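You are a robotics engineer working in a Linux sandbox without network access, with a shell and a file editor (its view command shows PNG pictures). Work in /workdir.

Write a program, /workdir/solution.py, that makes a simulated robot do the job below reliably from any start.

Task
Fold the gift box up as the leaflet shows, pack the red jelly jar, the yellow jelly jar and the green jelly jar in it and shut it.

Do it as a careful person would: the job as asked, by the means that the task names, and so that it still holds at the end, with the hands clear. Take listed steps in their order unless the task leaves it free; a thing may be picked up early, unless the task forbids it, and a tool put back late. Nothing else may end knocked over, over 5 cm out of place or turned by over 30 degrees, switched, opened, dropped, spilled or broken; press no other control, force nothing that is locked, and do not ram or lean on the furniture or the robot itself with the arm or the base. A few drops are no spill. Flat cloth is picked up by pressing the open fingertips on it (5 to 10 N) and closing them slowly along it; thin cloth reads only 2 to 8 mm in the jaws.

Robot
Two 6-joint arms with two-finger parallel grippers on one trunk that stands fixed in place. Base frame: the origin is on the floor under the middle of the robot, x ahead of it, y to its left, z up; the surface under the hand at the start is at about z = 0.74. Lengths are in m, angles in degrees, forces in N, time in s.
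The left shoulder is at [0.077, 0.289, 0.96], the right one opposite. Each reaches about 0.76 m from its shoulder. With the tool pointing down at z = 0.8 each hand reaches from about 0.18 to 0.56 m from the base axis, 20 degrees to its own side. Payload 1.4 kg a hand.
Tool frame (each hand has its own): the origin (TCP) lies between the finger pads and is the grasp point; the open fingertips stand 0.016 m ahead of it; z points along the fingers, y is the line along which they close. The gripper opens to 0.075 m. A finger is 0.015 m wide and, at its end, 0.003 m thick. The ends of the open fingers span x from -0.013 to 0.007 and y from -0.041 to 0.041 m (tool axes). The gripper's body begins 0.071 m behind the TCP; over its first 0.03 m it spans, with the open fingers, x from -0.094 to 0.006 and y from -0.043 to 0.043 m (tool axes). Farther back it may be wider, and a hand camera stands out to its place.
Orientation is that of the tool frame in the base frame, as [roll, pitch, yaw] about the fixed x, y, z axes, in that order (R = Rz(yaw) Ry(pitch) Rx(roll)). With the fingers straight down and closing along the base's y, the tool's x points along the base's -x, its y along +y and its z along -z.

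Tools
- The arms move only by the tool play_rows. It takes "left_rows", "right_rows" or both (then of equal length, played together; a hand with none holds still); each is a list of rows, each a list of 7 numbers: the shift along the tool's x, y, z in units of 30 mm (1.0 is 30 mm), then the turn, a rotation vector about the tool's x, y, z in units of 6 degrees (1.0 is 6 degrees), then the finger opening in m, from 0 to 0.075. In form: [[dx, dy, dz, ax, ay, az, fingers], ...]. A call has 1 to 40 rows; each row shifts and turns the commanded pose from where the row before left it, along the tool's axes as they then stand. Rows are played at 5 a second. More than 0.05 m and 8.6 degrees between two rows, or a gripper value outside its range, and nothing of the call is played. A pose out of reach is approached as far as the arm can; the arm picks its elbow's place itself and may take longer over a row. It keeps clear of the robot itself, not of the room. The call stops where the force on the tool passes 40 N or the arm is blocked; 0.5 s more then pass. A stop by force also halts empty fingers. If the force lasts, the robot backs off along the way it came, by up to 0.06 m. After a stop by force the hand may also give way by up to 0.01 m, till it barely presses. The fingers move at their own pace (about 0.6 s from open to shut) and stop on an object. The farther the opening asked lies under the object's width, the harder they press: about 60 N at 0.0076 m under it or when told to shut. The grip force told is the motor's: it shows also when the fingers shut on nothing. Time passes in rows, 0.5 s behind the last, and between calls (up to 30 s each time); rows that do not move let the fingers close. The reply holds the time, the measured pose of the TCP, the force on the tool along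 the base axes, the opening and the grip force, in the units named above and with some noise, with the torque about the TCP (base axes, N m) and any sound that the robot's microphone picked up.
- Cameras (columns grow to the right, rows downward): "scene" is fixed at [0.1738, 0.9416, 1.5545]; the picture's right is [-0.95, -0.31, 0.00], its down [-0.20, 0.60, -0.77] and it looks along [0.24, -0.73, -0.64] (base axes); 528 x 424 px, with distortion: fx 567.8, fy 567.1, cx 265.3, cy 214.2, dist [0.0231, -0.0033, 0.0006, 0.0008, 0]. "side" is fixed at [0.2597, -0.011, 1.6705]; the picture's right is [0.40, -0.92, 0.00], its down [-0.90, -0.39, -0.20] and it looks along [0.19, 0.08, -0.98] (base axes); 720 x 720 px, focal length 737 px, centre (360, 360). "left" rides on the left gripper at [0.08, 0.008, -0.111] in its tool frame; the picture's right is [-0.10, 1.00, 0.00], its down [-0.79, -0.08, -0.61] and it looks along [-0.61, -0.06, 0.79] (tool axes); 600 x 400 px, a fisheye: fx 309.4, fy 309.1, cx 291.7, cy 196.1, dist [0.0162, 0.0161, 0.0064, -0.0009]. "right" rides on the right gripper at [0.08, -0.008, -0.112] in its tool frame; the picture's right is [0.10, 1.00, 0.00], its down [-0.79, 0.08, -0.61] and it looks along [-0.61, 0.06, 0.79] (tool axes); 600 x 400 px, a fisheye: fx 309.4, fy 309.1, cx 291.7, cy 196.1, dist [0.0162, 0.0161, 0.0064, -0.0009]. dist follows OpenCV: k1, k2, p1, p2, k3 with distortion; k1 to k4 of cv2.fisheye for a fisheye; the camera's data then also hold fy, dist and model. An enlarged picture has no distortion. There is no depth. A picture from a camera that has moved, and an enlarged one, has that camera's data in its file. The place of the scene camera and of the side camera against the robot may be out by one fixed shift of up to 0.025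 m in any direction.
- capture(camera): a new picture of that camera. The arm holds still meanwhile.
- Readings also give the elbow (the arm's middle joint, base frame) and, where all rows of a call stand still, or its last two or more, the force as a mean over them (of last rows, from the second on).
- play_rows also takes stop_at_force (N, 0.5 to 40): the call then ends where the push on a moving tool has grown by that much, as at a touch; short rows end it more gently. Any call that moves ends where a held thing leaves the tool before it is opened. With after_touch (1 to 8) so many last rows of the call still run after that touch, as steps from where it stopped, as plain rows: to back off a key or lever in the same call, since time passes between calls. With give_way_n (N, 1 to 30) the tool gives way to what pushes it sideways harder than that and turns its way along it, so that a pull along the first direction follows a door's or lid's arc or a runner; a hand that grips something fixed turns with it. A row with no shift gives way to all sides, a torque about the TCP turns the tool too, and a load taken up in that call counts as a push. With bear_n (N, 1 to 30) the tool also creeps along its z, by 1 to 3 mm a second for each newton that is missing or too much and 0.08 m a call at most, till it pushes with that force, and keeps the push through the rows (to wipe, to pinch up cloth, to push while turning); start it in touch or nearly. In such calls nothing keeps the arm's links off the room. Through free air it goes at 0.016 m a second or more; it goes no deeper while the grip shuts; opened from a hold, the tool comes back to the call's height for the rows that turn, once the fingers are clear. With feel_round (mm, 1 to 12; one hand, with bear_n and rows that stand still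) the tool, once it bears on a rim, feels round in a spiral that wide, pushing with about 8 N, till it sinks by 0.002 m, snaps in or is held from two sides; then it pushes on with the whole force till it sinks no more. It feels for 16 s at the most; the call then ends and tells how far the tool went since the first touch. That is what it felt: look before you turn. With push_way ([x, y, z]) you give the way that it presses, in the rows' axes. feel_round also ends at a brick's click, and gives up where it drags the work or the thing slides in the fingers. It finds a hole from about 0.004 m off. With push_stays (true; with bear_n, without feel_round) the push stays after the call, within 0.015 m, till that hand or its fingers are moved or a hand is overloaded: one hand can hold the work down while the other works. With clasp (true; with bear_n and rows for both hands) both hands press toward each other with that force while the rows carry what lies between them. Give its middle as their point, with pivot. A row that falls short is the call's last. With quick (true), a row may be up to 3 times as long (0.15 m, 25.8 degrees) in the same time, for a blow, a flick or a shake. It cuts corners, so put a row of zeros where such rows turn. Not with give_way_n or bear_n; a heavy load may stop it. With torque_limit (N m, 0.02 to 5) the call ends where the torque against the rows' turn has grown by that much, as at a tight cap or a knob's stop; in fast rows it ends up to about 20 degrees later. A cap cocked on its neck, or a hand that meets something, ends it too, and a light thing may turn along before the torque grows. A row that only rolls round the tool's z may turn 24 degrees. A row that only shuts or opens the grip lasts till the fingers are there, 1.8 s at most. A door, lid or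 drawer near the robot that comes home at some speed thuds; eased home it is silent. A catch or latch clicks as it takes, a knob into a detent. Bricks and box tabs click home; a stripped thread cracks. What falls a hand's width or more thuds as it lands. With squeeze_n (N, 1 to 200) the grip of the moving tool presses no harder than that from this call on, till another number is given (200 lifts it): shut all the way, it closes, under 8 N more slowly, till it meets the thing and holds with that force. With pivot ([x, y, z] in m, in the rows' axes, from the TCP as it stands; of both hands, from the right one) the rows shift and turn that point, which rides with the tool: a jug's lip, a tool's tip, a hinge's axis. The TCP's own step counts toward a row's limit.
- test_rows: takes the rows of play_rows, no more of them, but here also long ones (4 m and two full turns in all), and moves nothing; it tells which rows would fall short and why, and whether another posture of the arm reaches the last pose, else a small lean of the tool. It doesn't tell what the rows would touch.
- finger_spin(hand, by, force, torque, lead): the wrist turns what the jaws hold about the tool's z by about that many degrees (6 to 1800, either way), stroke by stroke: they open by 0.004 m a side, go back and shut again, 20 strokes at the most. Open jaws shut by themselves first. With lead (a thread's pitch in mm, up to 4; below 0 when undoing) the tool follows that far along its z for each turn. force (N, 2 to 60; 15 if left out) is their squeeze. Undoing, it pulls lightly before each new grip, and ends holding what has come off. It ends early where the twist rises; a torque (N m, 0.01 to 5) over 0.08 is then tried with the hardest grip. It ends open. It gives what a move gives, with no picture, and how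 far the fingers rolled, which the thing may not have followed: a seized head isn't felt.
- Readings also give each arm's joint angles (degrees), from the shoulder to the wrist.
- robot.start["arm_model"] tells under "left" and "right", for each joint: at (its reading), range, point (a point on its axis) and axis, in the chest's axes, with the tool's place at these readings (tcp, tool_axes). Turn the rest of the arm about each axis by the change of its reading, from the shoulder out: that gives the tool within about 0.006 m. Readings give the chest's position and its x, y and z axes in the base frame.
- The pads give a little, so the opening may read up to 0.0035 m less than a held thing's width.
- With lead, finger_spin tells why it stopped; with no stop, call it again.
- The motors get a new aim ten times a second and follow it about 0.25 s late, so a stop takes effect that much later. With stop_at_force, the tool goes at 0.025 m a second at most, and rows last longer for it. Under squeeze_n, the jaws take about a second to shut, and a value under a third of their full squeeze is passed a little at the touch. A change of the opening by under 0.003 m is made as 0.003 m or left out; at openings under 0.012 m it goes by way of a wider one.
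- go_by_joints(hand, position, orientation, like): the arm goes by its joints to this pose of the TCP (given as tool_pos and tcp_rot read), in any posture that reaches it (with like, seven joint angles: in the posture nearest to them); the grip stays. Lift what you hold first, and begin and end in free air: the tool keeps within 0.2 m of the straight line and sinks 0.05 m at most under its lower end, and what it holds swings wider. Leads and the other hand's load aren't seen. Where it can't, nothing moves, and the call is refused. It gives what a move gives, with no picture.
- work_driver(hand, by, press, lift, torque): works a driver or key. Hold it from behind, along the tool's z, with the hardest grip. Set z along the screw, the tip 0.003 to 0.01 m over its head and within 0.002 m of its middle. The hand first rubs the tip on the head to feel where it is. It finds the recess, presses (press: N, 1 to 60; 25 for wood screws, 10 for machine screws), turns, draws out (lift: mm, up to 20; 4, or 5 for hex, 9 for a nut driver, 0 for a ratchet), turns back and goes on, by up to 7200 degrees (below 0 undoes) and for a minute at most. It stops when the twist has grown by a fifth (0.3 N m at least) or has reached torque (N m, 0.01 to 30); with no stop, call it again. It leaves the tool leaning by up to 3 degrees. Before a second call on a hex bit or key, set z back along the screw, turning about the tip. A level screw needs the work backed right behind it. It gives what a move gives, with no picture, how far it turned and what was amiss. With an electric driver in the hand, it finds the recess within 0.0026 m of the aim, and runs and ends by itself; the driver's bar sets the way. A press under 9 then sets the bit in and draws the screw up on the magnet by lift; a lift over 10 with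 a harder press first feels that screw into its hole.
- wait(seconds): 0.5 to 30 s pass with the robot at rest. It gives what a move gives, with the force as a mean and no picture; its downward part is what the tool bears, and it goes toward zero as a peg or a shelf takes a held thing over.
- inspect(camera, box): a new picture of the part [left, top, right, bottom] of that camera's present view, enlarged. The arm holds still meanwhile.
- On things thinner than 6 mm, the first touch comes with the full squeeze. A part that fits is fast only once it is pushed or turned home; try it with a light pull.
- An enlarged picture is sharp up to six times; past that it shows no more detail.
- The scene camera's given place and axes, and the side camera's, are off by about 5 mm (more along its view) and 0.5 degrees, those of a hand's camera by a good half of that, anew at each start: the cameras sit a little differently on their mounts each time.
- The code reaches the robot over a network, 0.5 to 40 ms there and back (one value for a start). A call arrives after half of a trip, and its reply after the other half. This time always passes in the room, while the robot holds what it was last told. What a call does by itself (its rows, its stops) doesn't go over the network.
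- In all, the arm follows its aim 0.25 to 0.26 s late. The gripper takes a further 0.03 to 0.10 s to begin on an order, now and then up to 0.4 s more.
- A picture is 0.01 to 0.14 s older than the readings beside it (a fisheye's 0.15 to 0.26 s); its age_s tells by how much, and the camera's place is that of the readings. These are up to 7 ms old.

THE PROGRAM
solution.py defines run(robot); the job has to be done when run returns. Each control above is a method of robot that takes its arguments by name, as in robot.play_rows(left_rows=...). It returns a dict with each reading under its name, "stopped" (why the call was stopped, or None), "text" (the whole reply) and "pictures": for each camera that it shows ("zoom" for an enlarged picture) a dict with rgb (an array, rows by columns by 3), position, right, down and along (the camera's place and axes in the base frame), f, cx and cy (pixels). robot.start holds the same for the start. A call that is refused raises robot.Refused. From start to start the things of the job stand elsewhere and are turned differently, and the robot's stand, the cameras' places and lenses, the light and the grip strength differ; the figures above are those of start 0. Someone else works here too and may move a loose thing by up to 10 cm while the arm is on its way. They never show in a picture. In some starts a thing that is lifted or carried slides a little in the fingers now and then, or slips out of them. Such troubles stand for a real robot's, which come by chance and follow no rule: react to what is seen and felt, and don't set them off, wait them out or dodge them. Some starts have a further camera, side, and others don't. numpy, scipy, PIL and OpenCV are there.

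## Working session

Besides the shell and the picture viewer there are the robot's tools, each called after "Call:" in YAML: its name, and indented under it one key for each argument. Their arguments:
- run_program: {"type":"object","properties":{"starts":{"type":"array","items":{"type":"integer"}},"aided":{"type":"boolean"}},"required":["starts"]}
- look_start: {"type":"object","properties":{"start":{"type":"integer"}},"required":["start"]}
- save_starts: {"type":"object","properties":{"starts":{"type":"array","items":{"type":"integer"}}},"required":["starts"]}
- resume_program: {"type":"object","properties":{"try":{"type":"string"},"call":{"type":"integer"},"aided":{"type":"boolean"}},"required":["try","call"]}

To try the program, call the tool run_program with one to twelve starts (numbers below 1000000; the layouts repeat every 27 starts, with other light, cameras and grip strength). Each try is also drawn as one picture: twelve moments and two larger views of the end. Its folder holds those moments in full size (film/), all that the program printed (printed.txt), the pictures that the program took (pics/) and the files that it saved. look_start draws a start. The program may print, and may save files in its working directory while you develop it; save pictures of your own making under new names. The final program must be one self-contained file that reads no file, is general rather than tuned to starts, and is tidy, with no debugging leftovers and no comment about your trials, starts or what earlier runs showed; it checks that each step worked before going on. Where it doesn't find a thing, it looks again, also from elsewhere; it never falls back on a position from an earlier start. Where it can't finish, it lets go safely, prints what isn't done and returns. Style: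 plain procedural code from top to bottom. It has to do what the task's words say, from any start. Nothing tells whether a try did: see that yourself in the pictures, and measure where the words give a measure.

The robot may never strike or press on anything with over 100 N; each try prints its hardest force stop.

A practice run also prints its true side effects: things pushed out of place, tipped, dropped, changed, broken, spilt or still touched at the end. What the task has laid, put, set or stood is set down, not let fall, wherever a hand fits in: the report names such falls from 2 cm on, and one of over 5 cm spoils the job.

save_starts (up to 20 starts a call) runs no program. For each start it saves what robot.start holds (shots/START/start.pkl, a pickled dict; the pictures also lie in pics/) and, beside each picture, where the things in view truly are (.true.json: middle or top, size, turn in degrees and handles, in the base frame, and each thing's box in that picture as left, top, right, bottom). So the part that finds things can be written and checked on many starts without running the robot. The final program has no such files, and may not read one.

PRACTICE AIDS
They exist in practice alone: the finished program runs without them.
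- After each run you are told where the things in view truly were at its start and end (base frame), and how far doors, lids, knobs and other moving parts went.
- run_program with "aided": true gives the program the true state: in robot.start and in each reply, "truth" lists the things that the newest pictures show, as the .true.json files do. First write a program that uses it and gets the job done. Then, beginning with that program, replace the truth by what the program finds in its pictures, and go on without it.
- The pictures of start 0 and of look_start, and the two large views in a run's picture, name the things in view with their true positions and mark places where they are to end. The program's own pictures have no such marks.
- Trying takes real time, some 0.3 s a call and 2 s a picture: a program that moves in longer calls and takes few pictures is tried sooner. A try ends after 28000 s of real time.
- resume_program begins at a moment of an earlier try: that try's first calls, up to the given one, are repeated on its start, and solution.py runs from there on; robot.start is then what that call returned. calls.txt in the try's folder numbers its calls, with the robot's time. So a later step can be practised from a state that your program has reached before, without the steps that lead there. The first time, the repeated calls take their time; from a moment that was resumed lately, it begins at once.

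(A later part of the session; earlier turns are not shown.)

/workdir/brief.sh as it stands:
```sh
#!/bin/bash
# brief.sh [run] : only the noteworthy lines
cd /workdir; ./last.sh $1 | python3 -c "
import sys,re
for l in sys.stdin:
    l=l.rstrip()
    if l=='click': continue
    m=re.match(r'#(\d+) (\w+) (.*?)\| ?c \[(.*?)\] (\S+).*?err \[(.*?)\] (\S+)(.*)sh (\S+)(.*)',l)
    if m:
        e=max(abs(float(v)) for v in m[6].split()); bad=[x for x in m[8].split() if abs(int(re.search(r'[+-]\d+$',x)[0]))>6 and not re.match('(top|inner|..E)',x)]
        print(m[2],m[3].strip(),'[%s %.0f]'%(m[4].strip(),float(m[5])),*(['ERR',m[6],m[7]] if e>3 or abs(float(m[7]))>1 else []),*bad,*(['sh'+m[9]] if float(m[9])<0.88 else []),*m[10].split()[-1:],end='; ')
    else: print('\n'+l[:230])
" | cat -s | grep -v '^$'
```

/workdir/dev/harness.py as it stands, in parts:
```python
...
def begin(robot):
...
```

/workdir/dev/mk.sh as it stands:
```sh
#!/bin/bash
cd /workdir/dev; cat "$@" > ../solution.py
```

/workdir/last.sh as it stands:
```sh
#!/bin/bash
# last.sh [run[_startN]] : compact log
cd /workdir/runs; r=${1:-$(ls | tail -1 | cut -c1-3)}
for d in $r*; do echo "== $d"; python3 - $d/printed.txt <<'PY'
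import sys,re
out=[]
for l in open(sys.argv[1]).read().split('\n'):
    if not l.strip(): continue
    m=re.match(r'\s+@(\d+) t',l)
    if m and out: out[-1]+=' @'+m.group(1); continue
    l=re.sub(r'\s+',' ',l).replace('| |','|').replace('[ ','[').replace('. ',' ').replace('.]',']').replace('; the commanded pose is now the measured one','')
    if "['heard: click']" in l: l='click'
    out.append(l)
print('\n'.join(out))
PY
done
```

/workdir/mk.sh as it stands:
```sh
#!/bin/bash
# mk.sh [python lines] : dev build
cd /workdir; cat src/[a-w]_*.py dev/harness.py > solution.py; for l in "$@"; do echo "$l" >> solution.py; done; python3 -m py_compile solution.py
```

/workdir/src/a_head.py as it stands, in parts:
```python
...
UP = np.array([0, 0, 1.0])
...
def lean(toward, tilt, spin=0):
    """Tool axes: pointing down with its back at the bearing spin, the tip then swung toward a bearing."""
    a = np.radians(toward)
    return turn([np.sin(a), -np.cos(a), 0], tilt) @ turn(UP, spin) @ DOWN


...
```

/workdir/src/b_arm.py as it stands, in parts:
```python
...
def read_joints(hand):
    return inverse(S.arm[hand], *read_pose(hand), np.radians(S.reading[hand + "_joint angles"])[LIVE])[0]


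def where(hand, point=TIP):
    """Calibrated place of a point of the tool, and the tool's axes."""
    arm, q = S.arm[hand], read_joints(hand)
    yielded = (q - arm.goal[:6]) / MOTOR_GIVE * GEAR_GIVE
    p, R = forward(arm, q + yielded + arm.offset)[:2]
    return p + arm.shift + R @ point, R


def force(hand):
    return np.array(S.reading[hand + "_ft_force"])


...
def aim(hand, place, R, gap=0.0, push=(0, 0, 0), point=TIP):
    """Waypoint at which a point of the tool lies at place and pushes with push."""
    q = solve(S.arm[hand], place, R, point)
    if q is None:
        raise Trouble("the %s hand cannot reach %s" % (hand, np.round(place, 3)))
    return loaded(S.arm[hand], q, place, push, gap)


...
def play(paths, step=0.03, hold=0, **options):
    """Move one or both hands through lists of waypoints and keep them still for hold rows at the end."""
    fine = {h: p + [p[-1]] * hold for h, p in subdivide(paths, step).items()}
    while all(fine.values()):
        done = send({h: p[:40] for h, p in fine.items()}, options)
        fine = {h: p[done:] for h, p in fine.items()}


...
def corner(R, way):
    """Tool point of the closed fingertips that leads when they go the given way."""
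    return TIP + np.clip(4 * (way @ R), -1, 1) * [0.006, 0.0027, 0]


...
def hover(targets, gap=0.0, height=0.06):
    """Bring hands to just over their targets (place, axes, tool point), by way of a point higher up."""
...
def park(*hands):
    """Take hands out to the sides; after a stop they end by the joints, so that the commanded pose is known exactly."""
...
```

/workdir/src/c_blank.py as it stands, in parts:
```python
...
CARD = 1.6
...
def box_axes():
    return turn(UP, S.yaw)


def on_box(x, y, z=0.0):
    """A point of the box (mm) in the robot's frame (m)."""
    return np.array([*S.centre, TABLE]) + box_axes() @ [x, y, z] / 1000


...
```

Call:
run_program:
  starts: [0,3,12,13,17,4]
  aided: true

```text
start 0: the program ran to its end; ended at 1019 s after 543 calls; force stops 0; side effects: none; picture: runs/085_start0/film.png
truly, at the start (base frame, m): gift box middle [0.392, 0.05, 0.741], turned 23.0 degrees; red jelly jar middle [0.422, -0.114, 0.761], turned 20.0 degrees; gift box inside top [0.391, 0.054, 0.742], turned 23.0 degrees; yellow jelly jar middle [0.355, -0.191, 0.761], turned -20.0 degrees; green jelly jar middle [0.452, -0.191, 0.761], turned -27.0 degrees; gift box back wall middle [0.36, 0.124, 0.741], turned to 0.0 degrees (shut 90.0, open 0.0); gift box left back ear middle [0.26, 0.078, 0.741], turned to -0.0 degrees (shut 90.0, open 0.0); gift box left lid wing middle [0.233, 0.156, 0.741], turned to -0.0 degrees (shut 90.0, open 0.0); gift box lid middle [0.329, 0.196, 0.741], turned to -0.0 degrees (shut 90.0, open 0.0); gift box left outer wall middle [0.282, 0.003, 0.741], turned to 0.0 degrees (shut 90.0, open 0.0); gift box left wall top middle [0.253, -0.01, 0.741], turned to -0.0 degrees (shut 90.0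, open 0.0); gift box left inner wall middle [0.225, -0.022, 0.741], turned to -0.0 degrees (shut 90.0, open 0.0); gift box left front ear middle [0.322, -0.066, 0.741], turned to -0.0 degrees (shut 90.0, open 0.0); gift box front wall middle [0.424, -0.023, 0.741], turned to -0.0 degrees (shut 90.0, open 0.0); gift box right back ear middle [0.463, 0.166, 0.741], turned to -0.0 degrees (shut 90.0, open 0.0); gift box tuck flap middle [0.299, 0.265, 0.741], turned to 0.0 degrees (shut 90.0, open 0.0)
truly, at the end (base frame, m): gift box middle [0.407, 0.034, 0.741], turned -89.0 degrees; red jelly jar middle [0.406, 0.077, 0.763], turned 55.0 degrees; gift box inside top [0.411, 0.034, 0.742], turned -89.0 degrees; yellow jelly jar middle [0.405, 0.032, 0.763], turned 43.0 degrees; green jelly jar middle [0.407, -0.012, 0.763], turned 48.0 degrees; gift box left wall top middle [0.405, 0.123, 0.799], turned to 94.0 degrees (shut 90.0, open 0.0); gift box left front ear middle [0.376, 0.122, 0.769], turned to 89.4 degrees (shut 90.0, open 0.0); gift box left outer wall middle [0.405, 0.125, 0.77], turned to 89.6 degrees (shut 90.0, open 0.0); gift box left inner wall middle [0.405, 0.12, 0.77], turned to 85.3 degrees (shut 90.0, open 0.0); gift box left lid wing middle [0.405, 0.113, 0.776], turned to 98.9 degrees (shut 90.0, open 0.0); gift box left back ear middle [0.433, 0.123, 0.768], turned to 89.5 degrees (shut 90.0, open 0.0); gift box right wall top middle [0.408, -0.055, 0.799], turned to 89.8 degrees (shut 90.0, open 0.0); gift box right front ear middle [0.379, -0.055, 0.769], turned to 89.4 degrees (shut 90.0, open 0.0); cross bar middle [0.358, 0.739, 0.748], turned 0.0 degrees; gift box right outer wall middle [0.408, -0.057, 0.77], turned to 89.5 degrees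 (shut 90.0, open 0.0); gift box lid middle [0.407, 0.034, 0.797], turned to 91.1 degrees (shut 90.0, open 0.0)
truly, parts that move: gift box back wall turns from 90 (shut) to 0 (open) degrees: 0 at the start, -0.1 to 146.7 on the way, 91.3 at the end; gift box left back ear turns from 90 (shut) to 0 (open) degrees: -0 at the start, -12.6 to 168.8 on the way, 89.5 at the end; gift box left lid wing turns from 90 (shut) to 0 (open) degrees: -0 at the start, -9 to 172 on the way, 98.9 at the end; gift box lid turns from 90 (shut) to 0 (open) degrees: -0 at the start, -45.5 to 91.1 on the way, 91.1 at the end; gift box left outer wall turns from 90 (shut) to 0 (open) degrees: 0 at the start, 0 to 89.9 on the way, 89.6 at the end; gift box left wall top turns from 90 (shut) to 0 (open) degrees: -0 at the start, -0 to 99.7 on the way, 94 at the end; gift box left inner wall turns from 90 (shut) to 0 (open) degrees: -0 at the start, -0 to 104.7 on the way, 85.3 at the end; gift box left front ear turns from 90 (shut) to 0 (open) degrees: -0 at the start, -11.5 to 167.1 on the way, 89.4 at the end
 (right hand): the held thing left the tool; the commanded pose is now the measured one']
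#41 shut_lid bk=91 lid=91 | c [406.  38.] -88.5 | tuck=83 | err [ 0.3 -0.9] -0.3 lid+4 top++6 outer-+3 inner-+4 sh 0.99 
      @541 t1017
      @542 t1018
DONE
fr=90 bk=91 lid=91 tuck=45 frE+=89 bkE+=89 wing+=99 outer+=90 top+=90 inner+=90 frE-=89 bkE-=90 wing-=99 outer-=90 top-=94 inner-=85
cpu 36 real 670

start 3: the program ran to its end; ended at 440 s after 268 calls; force stops 0; side effects: none; picture: runs/085_start3/film.png
truly, at the start (base frame, m): gift box middle [0.362, 0.104, 0.741], turned -14.0 degrees; red jelly jar middle [0.741, -0.065, 0.761], turned 86.0 degrees; gift box inside top [0.363, 0.108, 0.742], turned -14.0 degrees; yellow jelly jar middle [0.594, 0.031, 0.761], turned 106.0 degrees; green jelly jar middle [0.42, -0.099, 0.761], turned -164.0 degrees; gift box front wall middle [0.342, 0.027, 0.741], turned to -0.0 degrees (shut 90.0, open 0.0); gift box right front ear middle [0.449, 0.001, 0.741], turned to -0.0 degrees (shut 90.0, open 0.0); gift box left front ear middle [0.235, 0.056, 0.741], turned to -0.0 degrees (shut 90.0, open 0.0); gift box left outer wall middle [0.245, 0.134, 0.741], turned to 0.0 degrees (shut 90.0, open 0.0); gift box left back ear middle [0.274, 0.208, 0.741], turned to -0.0 degrees (shut 90.0, open 0.0); gift box left wall top middle [0.215, 0.142, 0.741], turned to -0.0 degrees (shut 90.0, open 0.0); gift box back wall middle [0.381, 0.182, 0.741], turned to 0.0 degrees (shut 90.0, open 0.0); gift box left inner wall middle [0.185, 0.149, 0.741], turned to -0.0 degrees (shut 90.0, open 0.0); gift box left lid wing middle [0.3, 0.285, 0.741], turned to -0.0 degrees (shut 90.0, open 0.0); gift box lid middle [0.401, 0.258, 0.741], turned to -0.0 degrees (shut 90.0, open 0.0); gift box right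 outer wall middle [0.478, 0.075, 0.741], turned to 0.0 degrees (shut 90.0, open 0.0)
truly, at the end (base frame, m): gift box middle [0.425, 0.037, 0.741], turned -3.0 degrees; red jelly jar middle [0.604, -0.113, 0.761], turned 85.0 degrees; gift box inside top [0.425, 0.041, 0.742], turned -3.0 degrees; yellow jelly jar middle [0.589, -0.182, 0.761], turned 87.0 degrees; green jelly jar middle [0.527, -0.179, 0.761], turned -178.0 degrees; gift box tuck flap middle [0.437, 0.269, 0.75], turned to 19.8 degrees (shut 90.0, open 0.0); gift box left lid wing middle [0.33, 0.202, 0.741], turned to 0.3 degrees (shut 90.0, open 0.0); gift box lid middle [0.434, 0.195, 0.741], turned to -0.0 degrees (shut 90.0, open 0.0); gift box left back ear middle [0.319, 0.121, 0.741], turned to 0.4 degrees (shut 90.0, open 0.0); gift box back wall middle [0.429, 0.117, 0.741], turned to -0.0 degrees (shut 90.0, open 0.0); gift box right lid wing middle [0.538, 0.191, 0.741], turned to 0.3 degrees (shut 90.0, open 0.0); gift box left front ear middle [0.311, -0.035, 0.747], turned to 0.2 degrees (shut 90.0, open 0.0); gift box left wall top middle [0.274, 0.044, 0.741], turned to -0.0 degrees (shut 90.0, open 0.0); gift box left inner wall middle [0.244, 0.046, 0.741], turned to -0.0 degrees (shut 90.0, open 0.0); gift box left outer wall middle [0.305, 0.043, 0.741], turned to 0.1 degrees (shut 90.0, open 0.0)
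truly, parts that move: gift box front wall turns from 90 (shut) to 0 (open) degrees: -0 at the start, -0 to 11.8 on the way, 11.8 at the end; gift box right front ear turns from 90 (shut) to 0 (open) degrees: -0 at the start, -0 to 0.3 on the way, 0.3 at the end; gift box left front ear turns from 90 (shut) to 0 (open) degrees: -0 at the start, -0 to 0.3 on the way, 0.2 at the end; gift box left outer wall turns from 90 (shut) to 0 (open) degrees: 0 at the start, 0 to 0.2 on the way, 0.1 at the end; gift box left back ear turns from 90 (shut) to 0 (open) degrees: -0 at the start, -0 to 0.5 on the way, 0.4 at the end; gift box left wall top turns from 90 (shut) to 0 (open) degrees: -0 at the start, -0 to 0.1 on the way, -0 at the end; gift box back wall turns from 90 (shut) to 0 (open) degrees: 0 at the start, -0.3 to 0 on the way, -0 at the end; gift box left inner wall turns from 90 (shut) to 0 (open) degrees: -0 at the start, -0 to -0 on the way, -0 at the end
0.4 0. ] -0.1  sh 0.94 
      @251 t414
Trying again, as the right hand finds nothing to press on.
#22 take_stock  | c [418.  29.] -3.1 |  | err [0.7 0.1] -0.1  sh 0.93 
      @267 t440
NOT DONE: the back wall does not stand ['run', 'raise_walls', 'until']
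fr=12 bk=-0 lid=-0 tuck=20 frE+=0 bkE+=-0 wing+=0 outer+=0 top+=-0 inner+=-0 frE-=0 bkE-=0 wing-=0 outer-=0 top-=-0 inner-=-0
cpu 27 real 258

start 12: the program ran to its end; ended at 1007 s after 540 calls; force stops 0; side effects: none; picture: runs/085_start12/film.png
truly, at the start (base frame, m): gift box middle [0.41, -0.075, 0.741], turned -60.0 degrees; red jelly jar middle [0.407, -0.231, 0.763], turned -141.0 degrees; gift box inside top [0.414, -0.073, 0.742], turned -60.0 degrees; yellow jelly jar middle [0.61, -0.201, 0.761], turned 48.0 degrees; green jelly jar middle [0.526, -0.318, 0.761], turned -142.0 degrees; gift box left front ear middle [0.287, -0.018, 0.741], turned to -0.0 degrees (shut 90.0, open 0.0); gift box left outer wall middle [0.35, 0.029, 0.741], turned to -0.0 degrees (shut 90.0, open 0.0); gift box left wall top middle [0.335, 0.056, 0.741], turned to -0.0 degrees (shut 90.0, open 0.0); gift box left inner wall middle [0.32, 0.083, 0.741], turned to -0.0 degrees (shut 90.0, open 0.0); gift box front wall middle [0.341, -0.115, 0.741], turned to -0.0 degrees (shut 90.0, open 0.0); gift box left back ear middle [0.423, 0.06, 0.741], turned to -0.0 degrees (shut 90.0, open 0.0); gift box back wall middle [0.48, -0.035, 0.741], turned to 0.0 degrees (shut 90.0, open 0.0); gift box right front ear middle [0.398, -0.21, 0.741], turned to -0.0 degrees (shut 90.0, open 0.0); gift box left lid wing middle [0.497, 0.095, 0.741], turned to 0.0 degrees (shut 90.0, open 0.0); gift box right outer wall middle [0.47, -0.179, 0.741], turned to 0.0 degrees (shut 90.0, open 0.0); gift box lid middle [0.548, 0.004, 0.741], turned to 0.0 degrees (shut 90.0, open 0.0)
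truly, at the end (base frame, m): gift box middle [0.399, 0.048, 0.741], turned -90.0 degrees; red jelly jar middle [0.399, 0.092, 0.763], turned -87.0 degrees; gift box inside top [0.403, 0.048, 0.742], turned -90.0 degrees; yellow jelly jar middle [0.397, 0.044, 0.763], turned 128.0 degrees; green jelly jar middle [0.397, -0.002, 0.763], turned -50.0 degrees; gift box left wall top middle [0.4, 0.137, 0.799], turned to 88.6 degrees (shut 90.0, open 0.0); gift box left front ear middle [0.37, 0.137, 0.769], turned to 89.4 degrees (shut 90.0, open 0.0); gift box left outer wall middle [0.4, 0.139, 0.77], turned to 89.5 degrees (shut 90.0, open 0.0); gift box left inner wall middle [0.4, 0.134, 0.771], turned to 90.7 degrees (shut 90.0, open 0.0); cross bar middle [0.408, 0.639, 0.748], turned 0.0 degrees; gift box left lid wing middle [0.399, 0.127, 0.776], turned to 99.1 degrees (shut 90.0, open 0.0); gift box left back ear middle [0.428, 0.137, 0.768], turned to 89.5 degrees (shut 90.0, open 0.0); gift box lid middle [0.399, 0.048, 0.797], turned to 91.1 degrees (shut 90.0, open 0.0); gift box front wall middle [0.348, 0.048, 0.77], turned to 89.1 degrees (shut 90.0, open 0.0); gift box tuck flap middle [0.35, 0.048, 0.769], turned to 88.5 degrees (shut 90.0, open 0.0); gift box right wall top middle [0.399, -0.041, 0.799], turned to 88.4 degrees (shut 90.0, open 0.0)
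truly, parts that move: gift box left front ear turns from 90 (shut) to 0 (open) degrees: -0 at the start, -14.3 to 167.1 on the way, 89.4 at the end; gift box left outer wall turns from 90 (shut) to 0 (open) degrees: -0 at the start, -0.1 to 89.9 on the way, 89.5 at the end; gift box left wall top turns from 90 (shut) to 0 (open) degrees: -0 at the start, -0 to 98.4 on the way, 88.6 at the end; gift box left inner wall turns from 90 (shut) to 0 (open) degrees: -0 at the start, -0 to 110.9 on the way, 90.7 at the end; gift box front wall turns from 90 (shut) to 0 (open) degrees: -0 at the start, -0 to 144.9 on the way, 89.1 at the end; gift box left back ear turns from 90 (shut) to 0 (open) degrees: -0 at the start, -11.8 to 172 on the way, 89.5 at the end; gift box back wall turns from 90 (shut) to 0 (open) degrees: 0 at the start, -0.2 to 146.4 on the way, 91.3 at the end; gift box right front ear turns from 90 (shut) to 0 (open) degrees: -0 at the start, -14.3 to 168 on the way, 89.4 at the end
 held thing left the tool; the commanded pose is now the measured one']
#42 shut_lid bk=91 lid=91 | c [402.  48.] -90.0 | tuck=86 | err [-1.8 -1.2] -0.4 bk-3 lid+5 bkE+-8 top++6 wing-+3 outer-+4 top-+7 sh 0.99 
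      @538 t1005
      @539 t1006
DONE
fr=90 bk=91 lid=91 tuck=42 frE+=89 bkE+=90 wing+=96 outer+=90 top+=88 inner+=91 frE-=89 bkE-=89 wing-=99 outer-=90 top-=89 inner-=91
cpu 35 real 693

start 13: the program ran to its end; ended at 967 s after 508 calls; force stops 0; side effects: none; picture: runs/085_start13/film.png
truly, at the start (base frame, m): gift box middle [0.431, 0.096, 0.741], turned -43.0 degrees; red jelly jar middle [0.361, -0.238, 0.761], turned -151.0 degrees; gift box inside top [0.434, 0.099, 0.742], turned -43.0 degrees; yellow jelly jar middle [0.326, -0.147, 0.761], turned -49.0 degrees; green jelly jar middle [0.455, -0.248, 0.761], turned 158.0 degrees; gift box left front ear middle [0.297, 0.114, 0.741], turned to -0.0 degrees (shut 90.0, open 0.0); gift box front wall middle [0.377, 0.038, 0.741], turned to -0.0 degrees (shut 90.0, open 0.0); gift box left outer wall middle [0.343, 0.178, 0.741], turned to 0.0 degrees (shut 90.0, open 0.0); gift box left wall top middle [0.32, 0.199, 0.741], turned to -0.0 degrees (shut 90.0, open 0.0); gift box left inner wall middle [0.298, 0.22, 0.741], turned to -0.0 degrees (shut 90.0, open 0.0); gift box left back ear middle [0.404, 0.229, 0.741], turned to -0.0 degrees (shut 90.0, open 0.0); gift box right front ear middle [0.458, -0.037, 0.741], turned to -0.0 degrees (shut 90.0, open 0.0); gift box back wall middle [0.486, 0.154, 0.741], turned to 0.0 degrees (shut 90.0, open 0.0); gift box right outer wall middle [0.519, 0.014, 0.741], turned to 0.0 degrees (shut 90.0, open 0.0); gift box left lid wing middle [0.464, 0.284, 0.741], turned to -0.0 degrees (shut 90.0, open 0.0); gift box right wall top middle [0.542, -0.007, 0.741], turned to -0.0 degrees (shut 90.0, open 0.0)
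truly, at the end (base frame, m): gift box middle [0.419, 0.038, 0.741], turned -90.0 degrees; red jelly jar middle [0.417, 0.086, 0.763], turned -58.0 degrees; gift box inside top [0.423, 0.038, 0.742], turned -90.0 degrees; yellow jelly jar middle [0.417, 0.042, 0.763], turned -5.0 degrees; green jelly jar middle [0.418, -0.004, 0.763], turned -118.0 degrees; gift box left wall top middle [0.419, 0.127, 0.799], turned to 87.5 degrees (shut 90.0, open 0.0); gift box left front ear middle [0.389, 0.127, 0.769], turned to 89.4 degrees (shut 90.0, open 0.0); cross bar middle [0.408, 0.639, 0.748], turned 0.0 degrees; gift box left outer wall middle [0.419, 0.129, 0.77], turned to 89.5 degrees (shut 90.0, open 0.0); gift box left inner wall middle [0.419, 0.124, 0.771], turned to 91.8 degrees (shut 90.0, open 0.0); gift box left lid wing middle [0.418, 0.117, 0.776], turned to 99.2 degrees (shut 90.0, open 0.0); gift box left back ear middle [0.447, 0.127, 0.768], turned to 89.5 degrees (shut 90.0, open 0.0); gift box right wall top middle [0.42, -0.05, 0.799], turned to 89.5 degrees (shut 90.0, open 0.0); gift box right front ear middle [0.39, -0.05, 0.769], turned to 89.4 degrees (shut 90.0, open 0.0); gift box lid middle [0.419, 0.038, 0.798], turned to 90.4 degrees (shut 90.0, open 0.0); gift box front wall middle [0.368, 0.038, 0.77], turned to 89.1 degrees (shut 90.0, open 0.0)
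truly, parts that move: gift box left front ear turns from 90 (shut) to 0 (open) degrees: -0 at the start, -9.8 to 166.8 on the way, 89.4 at the end; gift box front wall turns from 90 (shut) to 0 (open) degrees: -0 at the start, -0 to 142.7 on the way, 89.1 at the end; gift box left outer wall turns from 90 (shut) to 0 (open) degrees: 0 at the start, 0 to 90 on the way, 89.5 at the end; gift box left wall top turns from 90 (shut) to 0 (open) degrees: -0 at the start, -0 to 93.2 on the way, 87.5 at the end; gift box left inner wall turns from 90 (shut) to 0 (open) degrees: -0 at the start, -0 to 108.2 on the way, 91.8 at the end; gift box left back ear turns from 90 (shut) to 0 (open) degrees: -0 at the start, -11.3 to 171.5 on the way, 89.5 at the end; gift box right front ear turns from 90 (shut) to 0 (open) degrees: -0 at the start, -9.8 to 169.2 on the way, 89.4 at the end; gift box back wall turns from 90 (shut) to 0 (open) degrees: 0 at the start, -0.1 to 146.1 on the way, 91.3 at the end
 in row 5 (right hand): the held thing left the tool; the commanded pose is now the measured one']
#39 shut_lid bk=92 lid=89 | c [405.  40.] -89.9 | tuck=83 | err [ 0.2 -0.7] 0.1 bk-4 lid+6 top++5 top-+7 sh 1.00 
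      @506 t966
      @507 t966
DONE
fr=90 bk=92 lid=89 tuck=45 frE+=89 bkE+=89 wing+=97 outer+=90 top+=90 inner+=90 frE-=89 bkE-=90 wing-=99 outer-=90 top-=88 inner-=92
cpu 34 real 661

start 17: the program ran to its end; ended at 464 s after 282 calls; force stops 0; side effects: none; picture: runs/085_start17/film.png
truly, at the start (base frame, m): gift box middle [0.32, 0.116, 0.741], turned -20.0 degrees; red jelly jar middle [0.433, -0.132, 0.761], turned -116.0 degrees; gift box inside top [0.322, 0.12, 0.742], turned -20.0 degrees; yellow jelly jar middle [0.653, -0.187, 0.761], turned 47.0 degrees; green jelly jar middle [0.645, 0.108, 0.761], turned -11.0 degrees; gift box back wall middle [0.347, 0.192, 0.741], turned to 0.0 degrees (shut 90.0, open 0.0); gift box front wall middle [0.294, 0.041, 0.741], turned to -0.0 degrees (shut 90.0, open 0.0); gift box left outer wall middle [0.207, 0.157, 0.741], turned to 0.0 degrees (shut 90.0, open 0.0); gift box left back ear middle [0.242, 0.227, 0.741], turned to -0.0 degrees (shut 90.0, open 0.0); gift box left front ear middle [0.19, 0.08, 0.741], turned to -0.0 degrees (shut 90.0, open 0.0); gift box left wall top middle [0.178, 0.167, 0.741], turned to -0.0 degrees (shut 90.0, open 0.0); gift box right outer wall middle [0.433, 0.076, 0.741], turned to 0.0 degrees (shut 90.0, open 0.0); gift box lid middle [0.374, 0.266, 0.741], turned to -0.0 degrees (shut 90.0, open 0.0); gift box right back ear middle [0.451, 0.153, 0.741], turned to -0.0 degrees (shut 90.0, open 0.0); gift box right front ear middle [0.398, 0.005, 0.741], turned to -0.0 degrees (shut 90.0, open 0.0); gift box left inner wall middle [0.149, 0.177, 0.741], turned to -0.0 degrees (shut 90.0, open 0.0)
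truly, at the end (base frame, m): gift box middle [0.422, 0.031, 0.741], turned -3.0 degrees; red jelly jar middle [0.519, -0.184, 0.761], turned -126.0 degrees; gift box inside top [0.422, 0.035, 0.742], turned -3.0 degrees; yellow jelly jar middle [0.653, -0.187, 0.761], turned 47.0 degrees; green jelly jar middle [0.595, -0.119, 0.761], turned -43.0 degrees; gift box tuck flap middle [0.435, 0.264, 0.746], turned to 11.7 degrees (shut 90.0, open 0.0); gift box left lid wing middle [0.327, 0.196, 0.741], turned to 0.6 degrees (shut 90.0, open 0.0); gift box lid middle [0.431, 0.189, 0.741], turned to -0.0 degrees (shut 90.0, open 0.0); gift box left back ear middle [0.316, 0.115, 0.741], turned to 0.3 degrees (shut 90.0, open 0.0); gift box back wall middle [0.426, 0.111, 0.741], turned to 0.0 degrees (shut 90.0, open 0.0); cross bar middle [-0.057, 0.493, 0.748], turned 45.0 degrees; gift box right lid wing middle [0.535, 0.184, 0.741], turned to 0.4 degrees (shut 90.0, open 0.0); gift box left front ear middle [0.307, -0.041, 0.746], turned to 0.2 degrees (shut 90.0, open 0.0); gift box left inner wall middle [0.24, 0.041, 0.741], turned to -0.0 degrees (shut 90.0, open 0.0); gift box left wall top middle [0.271, 0.039, 0.741], turned to -0.0 degrees (shut 90.0, open 0.0); gift box left outer wall middle [0.302, 0.037, 0.741], turned to 0.1 degrees (shut 90.0, open 0.0)
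truly, parts that move: gift box back wall turns from 90 (shut) to 0 (open) degrees: 0 at the start, -0.2 to 0.1 on the way, 0 at the end; gift box front wall turns from 90 (shut) to 0 (open) degrees: -0 at the start, -0 to 9.7 on the way, 9.7 at the end; gift box left outer wall turns from 90 (shut) to 0 (open) degrees: 0 at the start, 0 to 0.3 on the way, 0.1 at the end; gift box left back ear turns from 90 (shut) to 0 (open) degrees: -0 at the start, -0 to 0.3 on the way, 0.3 at the end; gift box left front ear turns from 90 (shut) to 0 (open) degrees: -0 at the start, -0 to 0.3 on the way, 0.2 at the end; gift box left wall top turns from 90 (shut) to 0 (open) degrees: -0 at the start, -0 to -0 on the way, -0 at the end; gift box right outer wall turns from 90 (shut) to 0 (open) degrees: 0 at the start, 0 to 0.3 on the way, 0.1 at the end; gift box lid turns from 90 (shut) to 0 (open) degrees: -0 at the start, -0.1 to 0.1 on the way, -0 at the end
.1 -0.5] -0.1  sh 0.86 
      @265 t438
Trying again, as the right hand finds nothing to press on.
#27 take_stock  | c [420.  31.] -3.3 |  | err [-0.  -0.8] 0.0  sh 0.86 
      @281 t464
NOT DONE: the back wall does not stand ['run', 'raise_walls', 'until']
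fr=10 bk=0 lid=-0 tuck=12 frE+=0 bkE+=-0 wing+=0 outer+=0 top+=-0 inner+=-0 frE-=0 bkE-=0 wing-=1 outer-=0 top-=-0 inner-=-0
cpu 37 real 284

start 4: the program ran to its end; ended at 1030 s after 555 calls; force stops 1, the hardest at 40 N; side effects: none; picture: runs/085_start4/film.png
truly, at the start (base frame, m): gift box middle [0.389, -0.029, 0.741], turned -40.0 degrees; red jelly jar middle [0.326, -0.259, 0.761], turned 175.0 degrees; gift box inside top [0.392, -0.026, 0.742], turned -40.0 degrees; yellow jelly jar middle [0.422, -0.205, 0.761], turned 177.0 degrees; green jelly jar middle [0.388, -0.308, 0.761], turned 79.0 degrees; gift box left outer wall middle [0.298, 0.049, 0.741], turned to 0.0 degrees (shut 90.0, open 0.0); gift box left front ear middle [0.254, -0.017, 0.741], turned to -0.0 degrees (shut 90.0, open 0.0); gift box left wall top middle [0.274, 0.069, 0.741], turned to -0.0 degrees (shut 90.0, open 0.0); gift box left inner wall middle [0.251, 0.089, 0.741], turned to -0.0 degrees (shut 90.0, open 0.0); gift box left back ear middle [0.356, 0.103, 0.741], turned to 0.0 degrees (shut 90.0, open 0.0); gift box front wall middle [0.338, -0.089, 0.741], turned to 0.0 degrees (shut 90.0, open 0.0); gift box back wall middle [0.441, 0.032, 0.741], turned to -0.0 degrees (shut 90.0, open 0.0); gift box left lid wing middle [0.413, 0.161, 0.741], turned to -0.0 degrees (shut 90.0, open 0.0); gift box lid middle [0.492, 0.093, 0.741], turned to 0.1 degrees (shut 90.0, open 0.0); gift box right front ear middle [0.423, -0.16, 0.741], turned to 0.2 degrees (shut 90.0, open 0.0); gift box right outer wall middle [0.481, -0.106, 0.741], turned to -0.0 degrees (shut 90.0, open 0.0)
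truly, at the end (base frame, m): gift box middle [0.409, 0.043, 0.741], turned -89.0 degrees; red jelly jar middle [0.409, 0.09, 0.763], turned -147.0 degrees; gift box inside top [0.413, 0.043, 0.742], turned -89.0 degrees; yellow jelly jar middle [0.408, 0.042, 0.763], turned -108.0 degrees; green jelly jar middle [0.409, -0.004, 0.763], turned 171.0 degrees; gift box left wall top middle [0.407, 0.132, 0.799], turned to 88.1 degrees (shut 90.0, open 0.0); gift box left front ear middle [0.378, 0.131, 0.769], turned to 89.4 degrees (shut 90.0, open 0.0); gift box left outer wall middle [0.407, 0.134, 0.77], turned to 89.5 degrees (shut 90.0, open 0.0); cross bar middle [0.408, 0.639, 0.748], turned 0.0 degrees; gift box left inner wall middle [0.407, 0.129, 0.771], turned to 91.2 degrees (shut 90.0, open 0.0); gift box left lid wing middle [0.407, 0.122, 0.776], turned to 99.0 degrees (shut 90.0, open 0.0); gift box left back ear middle [0.435, 0.132, 0.768], turned to 89.5 degrees (shut 90.0, open 0.0); gift box lid middle [0.408, 0.043, 0.797], turned to 90.6 degrees (shut 90.0, open 0.0); gift box front wall middle [0.357, 0.042, 0.77], turned to 89.1 degrees (shut 90.0, open 0.0); gift box tuck flap middle [0.359, 0.042, 0.77], turned to 89.0 degrees (shut 90.0, open 0.0); gift box right wall top middle [0.41, -0.046, 0.799], turned to 93.6 degrees (shut 90.0, open 0.0)
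truly, parts that move: gift box left outer wall turns from 90 (shut) to 0 (open) degrees: 0 at the start, 0 to 90.2 on the way, 89.5 at the end; gift box left front ear turns from 90 (shut) to 0 (open) degrees: -0 at the start, -10.4 to 167.3 on the way, 89.4 at the end; gift box left wall top turns from 90 (shut) to 0 (open) degrees: -0 at the start, -0 to 96.2 on the way, 88.1 at the end; gift box left inner wall turns from 90 (shut) to 0 (open) degrees: -0 at the start, -0 to 105.7 on the way, 91.2 at the end; gift box left back ear turns from 90 (shut) to 0 (open) degrees: 0 at the start, -11.9 to 172 on the way, 89.5 at the end; gift box front wall turns from 90 (shut) to 0 (open) degrees: 0 at the start, 0 to 143 on the way, 89.1 at the end; gift box back wall turns from 90 (shut) to 0 (open) degrees: -0 at the start, -0.3 to 145.7 on the way, 91.3 at the end; gift box left lid wing turns from 90 (shut) to 0 (open) degrees: -0 at the start, -11 to 172 on the way, 99 at the end
nd): the held thing left the tool; the commanded pose is now the measured one']
#54 shut_lid fr=88 bk=92 lid=90 | c [407.  40.] -89.6 | tuck=83 | err [-0.9  0.3] -0.0 bk-4 lid+5 inner++7 wing-+3 top-+6 sh 1.00 
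      @553 t1028
      @554 t1029
DONE
fr=88 bk=92 lid=90 tuck=44 frE+=89 bkE+=89 wing+=98 outer+=90 top+=94 inner+=86 frE-=89 bkE-=90 wing-=99 outer-=90 top-=88 inner-=91
cpu 37 real 684
```

View /workdir/runs/085_start12/film.png

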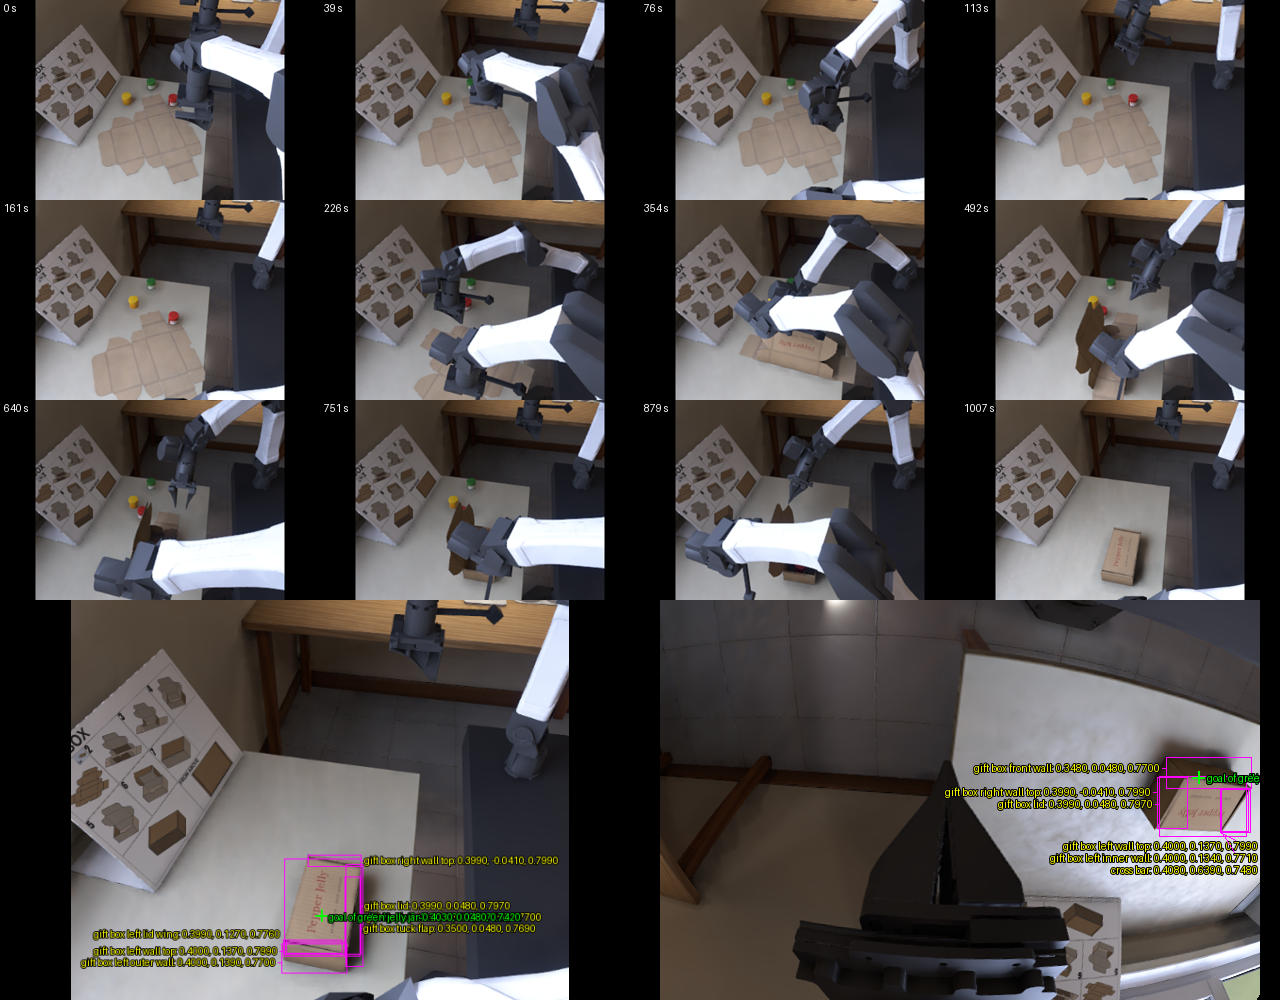

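```bash
cd /workdir && cp -r src src_bak3 && ./brief.sh 085 | sed 's/\[[0-9 ]* -*[0-9]*\]//g' | cut -c1-420
```

```text
== 085_start0
left True [0.1 0.1 0.3 -3.9 1.8 -0.7] [-5 -17 2]  14 0.85 [0.97 0.97 0.97 0.97]
right True [0.1 0.3 0.2 4.8 0.4 -1.5] [35 -15 -6] [-5 4 2] 14 1.08 [0.97 0.98 0.98 0.98]
#1 calibrate_both  23.9 sh 0.95
gauge [-1.3 3.6] 0.54 @66
#4 jar yellow 0.25 seen None true [0.356 -0.188 0.761] err None 0
lay_out   @113; shift_blank   @125; turn_blank   @142; shift_blank   @157; turn_blank   @174; crimp tuck=14  @189; crimp fr=14  @203; raise_back bk=87  @230; raise_front fr=85  @254; place_box bk=83  @268; fold_ears bk=71 frE+=89 bkE+=86  @291; fold_ears bk=68 frE-=88 bkE-=88  @314; straighten_back bk=87  @330; 
 ! 345 close_sides:1706/roll_side:1306/clinch:1318 ['the left forearm leant on something, up to 5 N', 'heard: click']
 ! 346 close_sides:1706/roll_side:1306/clinch:1321 ['the left forearm leant on something, up to 5 N']
roll_side fr=90 outer-=90 top-=94 inner-=85  @357; roll_side outer+=90 top+=90 inner+=89  @385; lean_lid_back lid=-22 tuck=11  @401; place_box   @415; 
#29 jar red 0.03 seen [0.404 0.083 0.763] true [0.4 0.078 0.763] err [3.3 5.7] 0
#30 jar yellow 0.04 seen [0.579 -0.19 0.759] true [0.579 -0.185 0.761] err [-0.1 -5 ] 0
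 ! 435 pack:1714/pack_jar:1502/take_jar:1416 ['stopped in row 4 (right hand): the held thing left the tool']
Trying again, as a move was cut short (stopped in row 4 (right hand): the held thing left the tool).
take_stock bk=89 bkE+=89  @447; 
#33 jar yellow 0.04 seen [0.578 -0.183 0.758] true [0.577 -0.179 0.761] err [0.8 -4.2] 0
pack   @484; fold_wing tuck=14 wing+=99  @499; fold_wing wing-=99  @514; bend_tuck lid=-18 tuck=45  @526; 
 ! 529 shut:1723/shut_lid:1588 ['stopped in row 6 (right hand): the held thing left the tool']
shut_lid bk=91 lid=91  @542; 
DONE
fr=90 bk=91 lid=91 tuck=45 frE+=89 bkE+=89 wing+=99 outer+=90 top+=90 inner+=90 frE-=89 bkE-=90 wing-=99 outer-=90 top-=94 inner-=85
cpu 36 real 670
== 085_start12
left True [-1 0.1 0.1 -1.1 -1.5 1.7] [-4 11 -1] [-5 1 1] 14 0.79 [0.91 0.91 0.92 0.95]
right True [0.2 0.1 -0.3 0.4 0.2 -2.7]   14 0.86 [0.91 0.92 0.92 0.92]
#1 calibrate_both  -59.8 sh 0.96
gauge [3.5 -0.5] 0.34 @66
lay_out  [414 -76 -60] @93; shift_blank   @108; shift_blank   @137; turn_blank   @154; turn_blank   @171; shift_blank   @186; crimp tuck=11  @201; crimp fr=12  @215; raise_back bk=86 tuck=15  @241; raise_front fr=86  @265; place_box bk=83  @279; fold_ears bk=72 frE+=88 bkE+=81  @302; fold_ears bk=67 frE-=88 bkE-=90  @325; straighten_back bk=87  @341; roll_side fr=90 outer-=90 top-=89 inner-=90  @368; roll_side bk=89 
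#30 jar red 0.04 seen [0.517 -0.141 0.757] true [0.524 -0.135 0.761] err [-7.4 -6 ] 0
#37 jar green 0.03 seen [0.398 -0.003 0.762] true [0.397 -0.007 0.763] err [1.2 4 ] 0
pack bkE+=89  @480; fold_wing wing+=96  @495; fold_wing wing-=99  @510; bend_tuck lid=-15 tuck=42  @522; 
 ! 526 shut:1723/shut_lid:1589 ['stopped in row 6 (right hand): the held thing left the tool']
shut_lid bk=91 lid=91  @539; 
DONE
fr=90 bk=91 lid=91 tuck=42 frE+=89 bkE+=90 wing+=96 outer+=90 top+=88 inner+=91 frE-=89 bkE-=89 wing-=99 outer-=90 top-=89 inner-=91
cpu 35 real 693
== 085_start13
left True [0.2 0 0.1 2.6 1.3 -2.5] [13 -5 -2] [-3 2 -1] 14 0.96 [0.97 0.97 0.97 0.97]
right True [-0.2 0.8 -0.2 4.4 -0.1 -1.2] [23 -2 -5]  14 0.84 [0.97 0.97 0.98 0.98]
#1 calibrate_both  -43.1 sh 0.99
gauge [-14.2 1.2] -0.05 @66
#2 jar red 0.25 seen None true [0.346 -0.237 0.761] err None 0
#5 jar yellow 0.25 seen None true [0.312 -0.146 0.761] err None 0
lay_out   @117; shift_blank   @128; turn_blank   @145; shift_blank   @160; crimp tuck=14  @174; crimp fr=13  @188; raise_back bk=86  @215; raise_front fr=85  @239; place_box bk=83  @253; fold_ears bk=68 frE+=89 bkE+=84  @276; fold_ears frE-=88 bkE-=90  @299; straighten_back bk=87  @315; roll_side fr=90 outer-=90 top-=88 inner-=92  @342; roll_side bk=89 outer+=90 top+=90  @370; lean_lid_back lid=-20 tuck=12 inner+=90 
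#32 jar yellow 0.03 seen [0.399 0.037 0.767] true [0.397 0.041 0.763] err [2.2 -4.5] 0
#34 jar green 0.03 seen [0.4 0.014 0.762] true [0.398 -0.005 0.763] err [2.2 18.4] 0
pack bkE+=89  @448; fold_wing wing+=97  @463; fold_wing wing-=99  @478; bend_tuck lid=-18 tuck=45  @490; 
 ! 493 shut:1723/shut_lid:1588 ['stopped in row 5 (right hand): the held thing left the tool']
shut_lid bk=92 lid=89  @507; 
DONE
fr=90 bk=92 lid=89 tuck=45 frE+=89 bkE+=89 wing+=97 outer+=90 top+=90 inner+=90 frE-=89 bkE-=90 wing-=99 outer-=90 top-=88 inner-=92
cpu 34 real 661
== 085_start17
left True [0.1 -0.1 0.5 1.9 1.3 -1.5]  [-2 2 -4] 14 0.89 [0.85 0.87 0.89 0.9 ]
right True [0.4 0.8 0.2 -2 2.3 -2.1] [-9 21 -1] [-0 -1 -1] 14 1.20 [0.88 0.89 0.91 0.91]
#1 calibrate_both  -19.7 sh 0.90
gauge [-1.2 0.1] -0.06 @66
#6 jar green 0.25 seen None true [0.644 0.108 0.761] err None 0
#7 jar green 0.25 seen None true [0.644 0.108 0.761] err None 0
#8 jar green 0.25 seen [0.641 0.1 0.756] true [0.644 0.108 0.761] err [-2.3 -8.1] 0
#10 jar red 0.04 seen [0.43 -0.136 0.759] true [0.432 -0.132 0.761] err [-1.7 -4.2] 0
#12 jar green 0.04 seen [0.549 0.021 0.759] true [0.553 0.024 0.761] err [-3.3 -3.1] 0
Trying again, as the right hand missed the green jar.
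take_stock   @117; 
#14 jar green 0.04 seen None true [0.617 -0.009 0.761] err None 0
#17 jar green 0.04 seen [0.614 -0.013 0.756] true [0.617 -0.009 0.761] err [-2.5 -3.3] 0
lay_out   @138; shift_blank   @153; turn_blank   @172; shift_blank   sh0.86 @188; crimp tuck=12  @203; crimp fr=10  sh0.81 @217; 
Trying again, as the right hand finds nothing to press on.
take_stock   @233; 
Trying again, as the right hand finds nothing to press on.
take_stock   @249; 
Trying again, as the right hand finds nothing to press on.
take_stock   sh0.86 @265; 
Trying again, as the right hand finds nothing to press on.
take_stock   sh0.86 @281; 
NOT DONE: the back wall does not stand ['run', 'raise_walls', 'until']
fr=10 bk=0 lid=-0 tuck=12 frE+=0 bkE+=-0 wing+=0 outer+=0 top+=-0 inner+=-0 frE-=0 bkE-=0 wing-=1 outer-=0 top-=-0 inner-=-0
cpu 37 real 284
== 085_start3
left True [-0.3 -0.4 0.2 0.3 -1 6.2] [-4 6 -4] [-3 1 -3] 14 0.76 [0.96 0.97 0.97 0.97]
right True [0.1 0.3 0.3 2.8 2.2 -1.9]  [1 -2 -2] 13 0.96 [0.58 0.98 0.98 0.98]
#1 calibrate_both  -14.5 sh 0.97
gauge [-6.9 -7.6] -0.13 @66
#2 jar red 0.25 seen [0.727 -0.079 0.757] true [0.734 -0.074 0.761] err [-6.2 -5.4] 0
#4 jar yellow 0.25 seen None true [0.587 0.023 0.761] err None 0
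#5 jar yellow 0.25 seen [0.576 0.014 0.765] true [0.587 0.023 0.761] err [-11.3 -8.4] 0
lay_out   @115; shift_blank   @126; turn_blank   @145; shift_blank   @160; crimp tuck=10  @174; crimp tuck=20  @189; crimp fr=12  @203; 
Trying again, as the right hand finds nothing to press on.
take_stock   @219; 
Trying again, as the right hand finds nothing to press on.
take_stock   @235; 
Trying again, as the right hand finds nothing to press on.
take_stock   @251; 
Trying again, as the right hand finds nothing to press on.
take_stock   @267; 
NOT DONE: the back wall does not stand ['run', 'raise_walls', 'until']
fr=12 bk=-0 lid=-0 tuck=20 frE+=0 bkE+=-0 wing+=0 outer+=0 top+=-0 inner+=-0 frE-=0 bkE-=0 wing-=0 outer-=0 top-=-0 inner-=-0
cpu 27 real 258
== 085_start4
left True [0.5 -0.2 0.2 -0.1 2 1 ] [-9 -4 -1] [-3 -0 3] 14 0.86 [0.95 0.97 0.97 0.97]
right True [-0.3 0.1 0.6 1.8 0.8 2 ] [1 -3 -5] [-3 3 -1] 13 0.77 [0.73 0.86 0.96 0.97]
#1 calibrate_both  -40.6 sh 0.98
gauge [-2.7 -3.1] -0.29 @66
#2 jar red 0.25 seen None true [0.322 -0.262 0.761] err None 0
#7 jar green 0.25 seen None true [0.384 -0.311 0.761] err None 0
#10 jar yellow 0.04 seen None true [0.418 -0.208 0.761] err None 0
#12 jar yellow 0.04 seen None true [0.418 -0.208 0.761] err None 0
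#14 jar yellow 0.04 seen None true [0.418 -0.208 0.761] err None 0
#16 jar yellow 0.04 seen None true [0.418 -0.208 0.761] err None 0
#18 jar yellow 0.04 seen None true [0.418 -0.208 0.761] err None 0
#20 jar yellow 0.04 seen None true [0.418 -0.208 0.761] err None 0
lay_out  [386 -32 -41] @121; shift_blank   @135; 
#27 jar green 0.04 seen [0.379 -0.31 0.761] true [0.384 -0.311 0.761] err [-4.6 0.7] 0
turn_blank   @176; shift_blank   @191; 
 ! 196 raise_walls:1688/prepare_walls:1681/crimp:1089 ['stopped in row 1 (left hand): the force on the tool passed its limit at 40 N (the readings are from after the stop)']
Trying again, as a move was cut short (stopped in row 1 (left hand): the force on the tool passed its limit at 40 N (the readings are from after the stop)).
take_stock   @208; crimp tuck=14  @222; crimp fr=10  @236; raise_back bk=86  @262; raise_front fr=85  @286; place_box bk=82  @300; fold_ears bk=70 frE+=89 bkE+=84  @323; fold_ears frE-=88 bkE-=90  @346; straighten_back bk=87  @362; roll_side fr=91 outer-=90 top-=88 inner-=91  @389; roll_side bk=89 outer+=90 top+=94  @417; lean_lid_back lid=-20 tuck=12 inner+=86  @433; place_box   @447; 
#49 jar green 0.03 seen [0.403 -0 0.761] true [0.4 -0.01 0.763] err [2.8 9.9] 0
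pack bkE+=89  @495; fold_wing tuck=14 wing+=99  @510; fold_wing wing-=99  @525; bend_tuck lid=-16 tuck=44  @537; 
 ! 540 shut:1723/shut_lid:1588 ['stopped in row 5 (right hand): the held thing left the tool']
shut_lid fr=88 bk=92 lid=90  @554; 
DONE
fr=88 bk=92 lid=90 tuck=44 frE+=89 bkE+=89 wing+=98 outer+=90 top+=94 inner+=86 frE-=89 bkE-=90 wing-=99 outer-=90 top-=88 inner-=91
cpu 37 real 684
```

```bash
cd /workdir && cat > dev/x3.py <<'EOF'
def run(robot):
    begin(robot)
    for hand,(x,y),Rs in (('right',(44,-35),[lean(77,43,-6),lean(77,20,-6),lean(0,0,0),lean(30,43,30)]),('left',(0,100),[lean(0,0,0),lean(-90,45,0),lean(-30,43,-30)])):
      for R in Rs:
        R=box_axes()@R; point,place=corner(R,-UP),on_box(x,y,CARD)
        hover({hand:(place,R,point)}); out=[]
        for d in (0.002,0.006,0.01,0.014,0.018):
            play({hand:[aim(hand,place-d*UP,R,point=point)]},step=0.005,hold=2)
            out.append('%.1f/%.0f'%((where(hand,point)[0][2]-place[2])*1000,force(hand)[2]))
            if force(hand)[2]>10: break
        print(hand,np.round(R[:,2],2),*out,np.round(np.degrees(read_joints(hand))))
        play({hand:[aim(hand,place+0.08*UP,R,point=point)]})
      park(hand)
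EOF
./mk.sh "$(cat dev/x3.py)"; cat dev/cals.py | head -40
```

```text
# cache of calibration sightings with the TRUE blank pose as gauge
exec(open('/workdir/dev/rec.py').read())
import os,sys,re
np.set_printoptions(precision=3,suppress=True,linewidth=170)
def sightings(run,first,last):
    f='/tmp/cal_%s_%d.pkl'%(run,first)
    if os.path.exists(f): return pickle.load(open(f,'rb'))
    s,tr=load(int(run.split('start')[1])%27); b=tr['gift box']; out=[]
    for n in range(first,last+1):
        d=rec('runs/%s/cal_%03d.pkl'%(run,n)); setstate(d['prior']); v=d['views'][0]
        w,prec,sh=align_camera(v,*d['args'])
        if sh<0.8: continue
        Q=turn(UP,b['yaw']-S.yaw); w=placed(w,[*b['centre'][:2],0]+Q@(w['position']-[*S.centre,0]),Q@camera_axes(w))
        cover = np.linalg.inv(prec) + np.diag(np.repeat([0.0007, 0.0025], 3) ** 2)
        out.append(({k:w[k] for k in('position','right','down','along','q','seat')},np.linalg.cholesky(np.linalg.inv(cover)).T))
    r=(d['arm'],out); pickle.dump(r,open(f,'wb')); return r
SETS=[(r,h,a) for r in ('075_start0','075_start12','075_start13','075_start3') for h,a in (('left',1),('right',15))]
```

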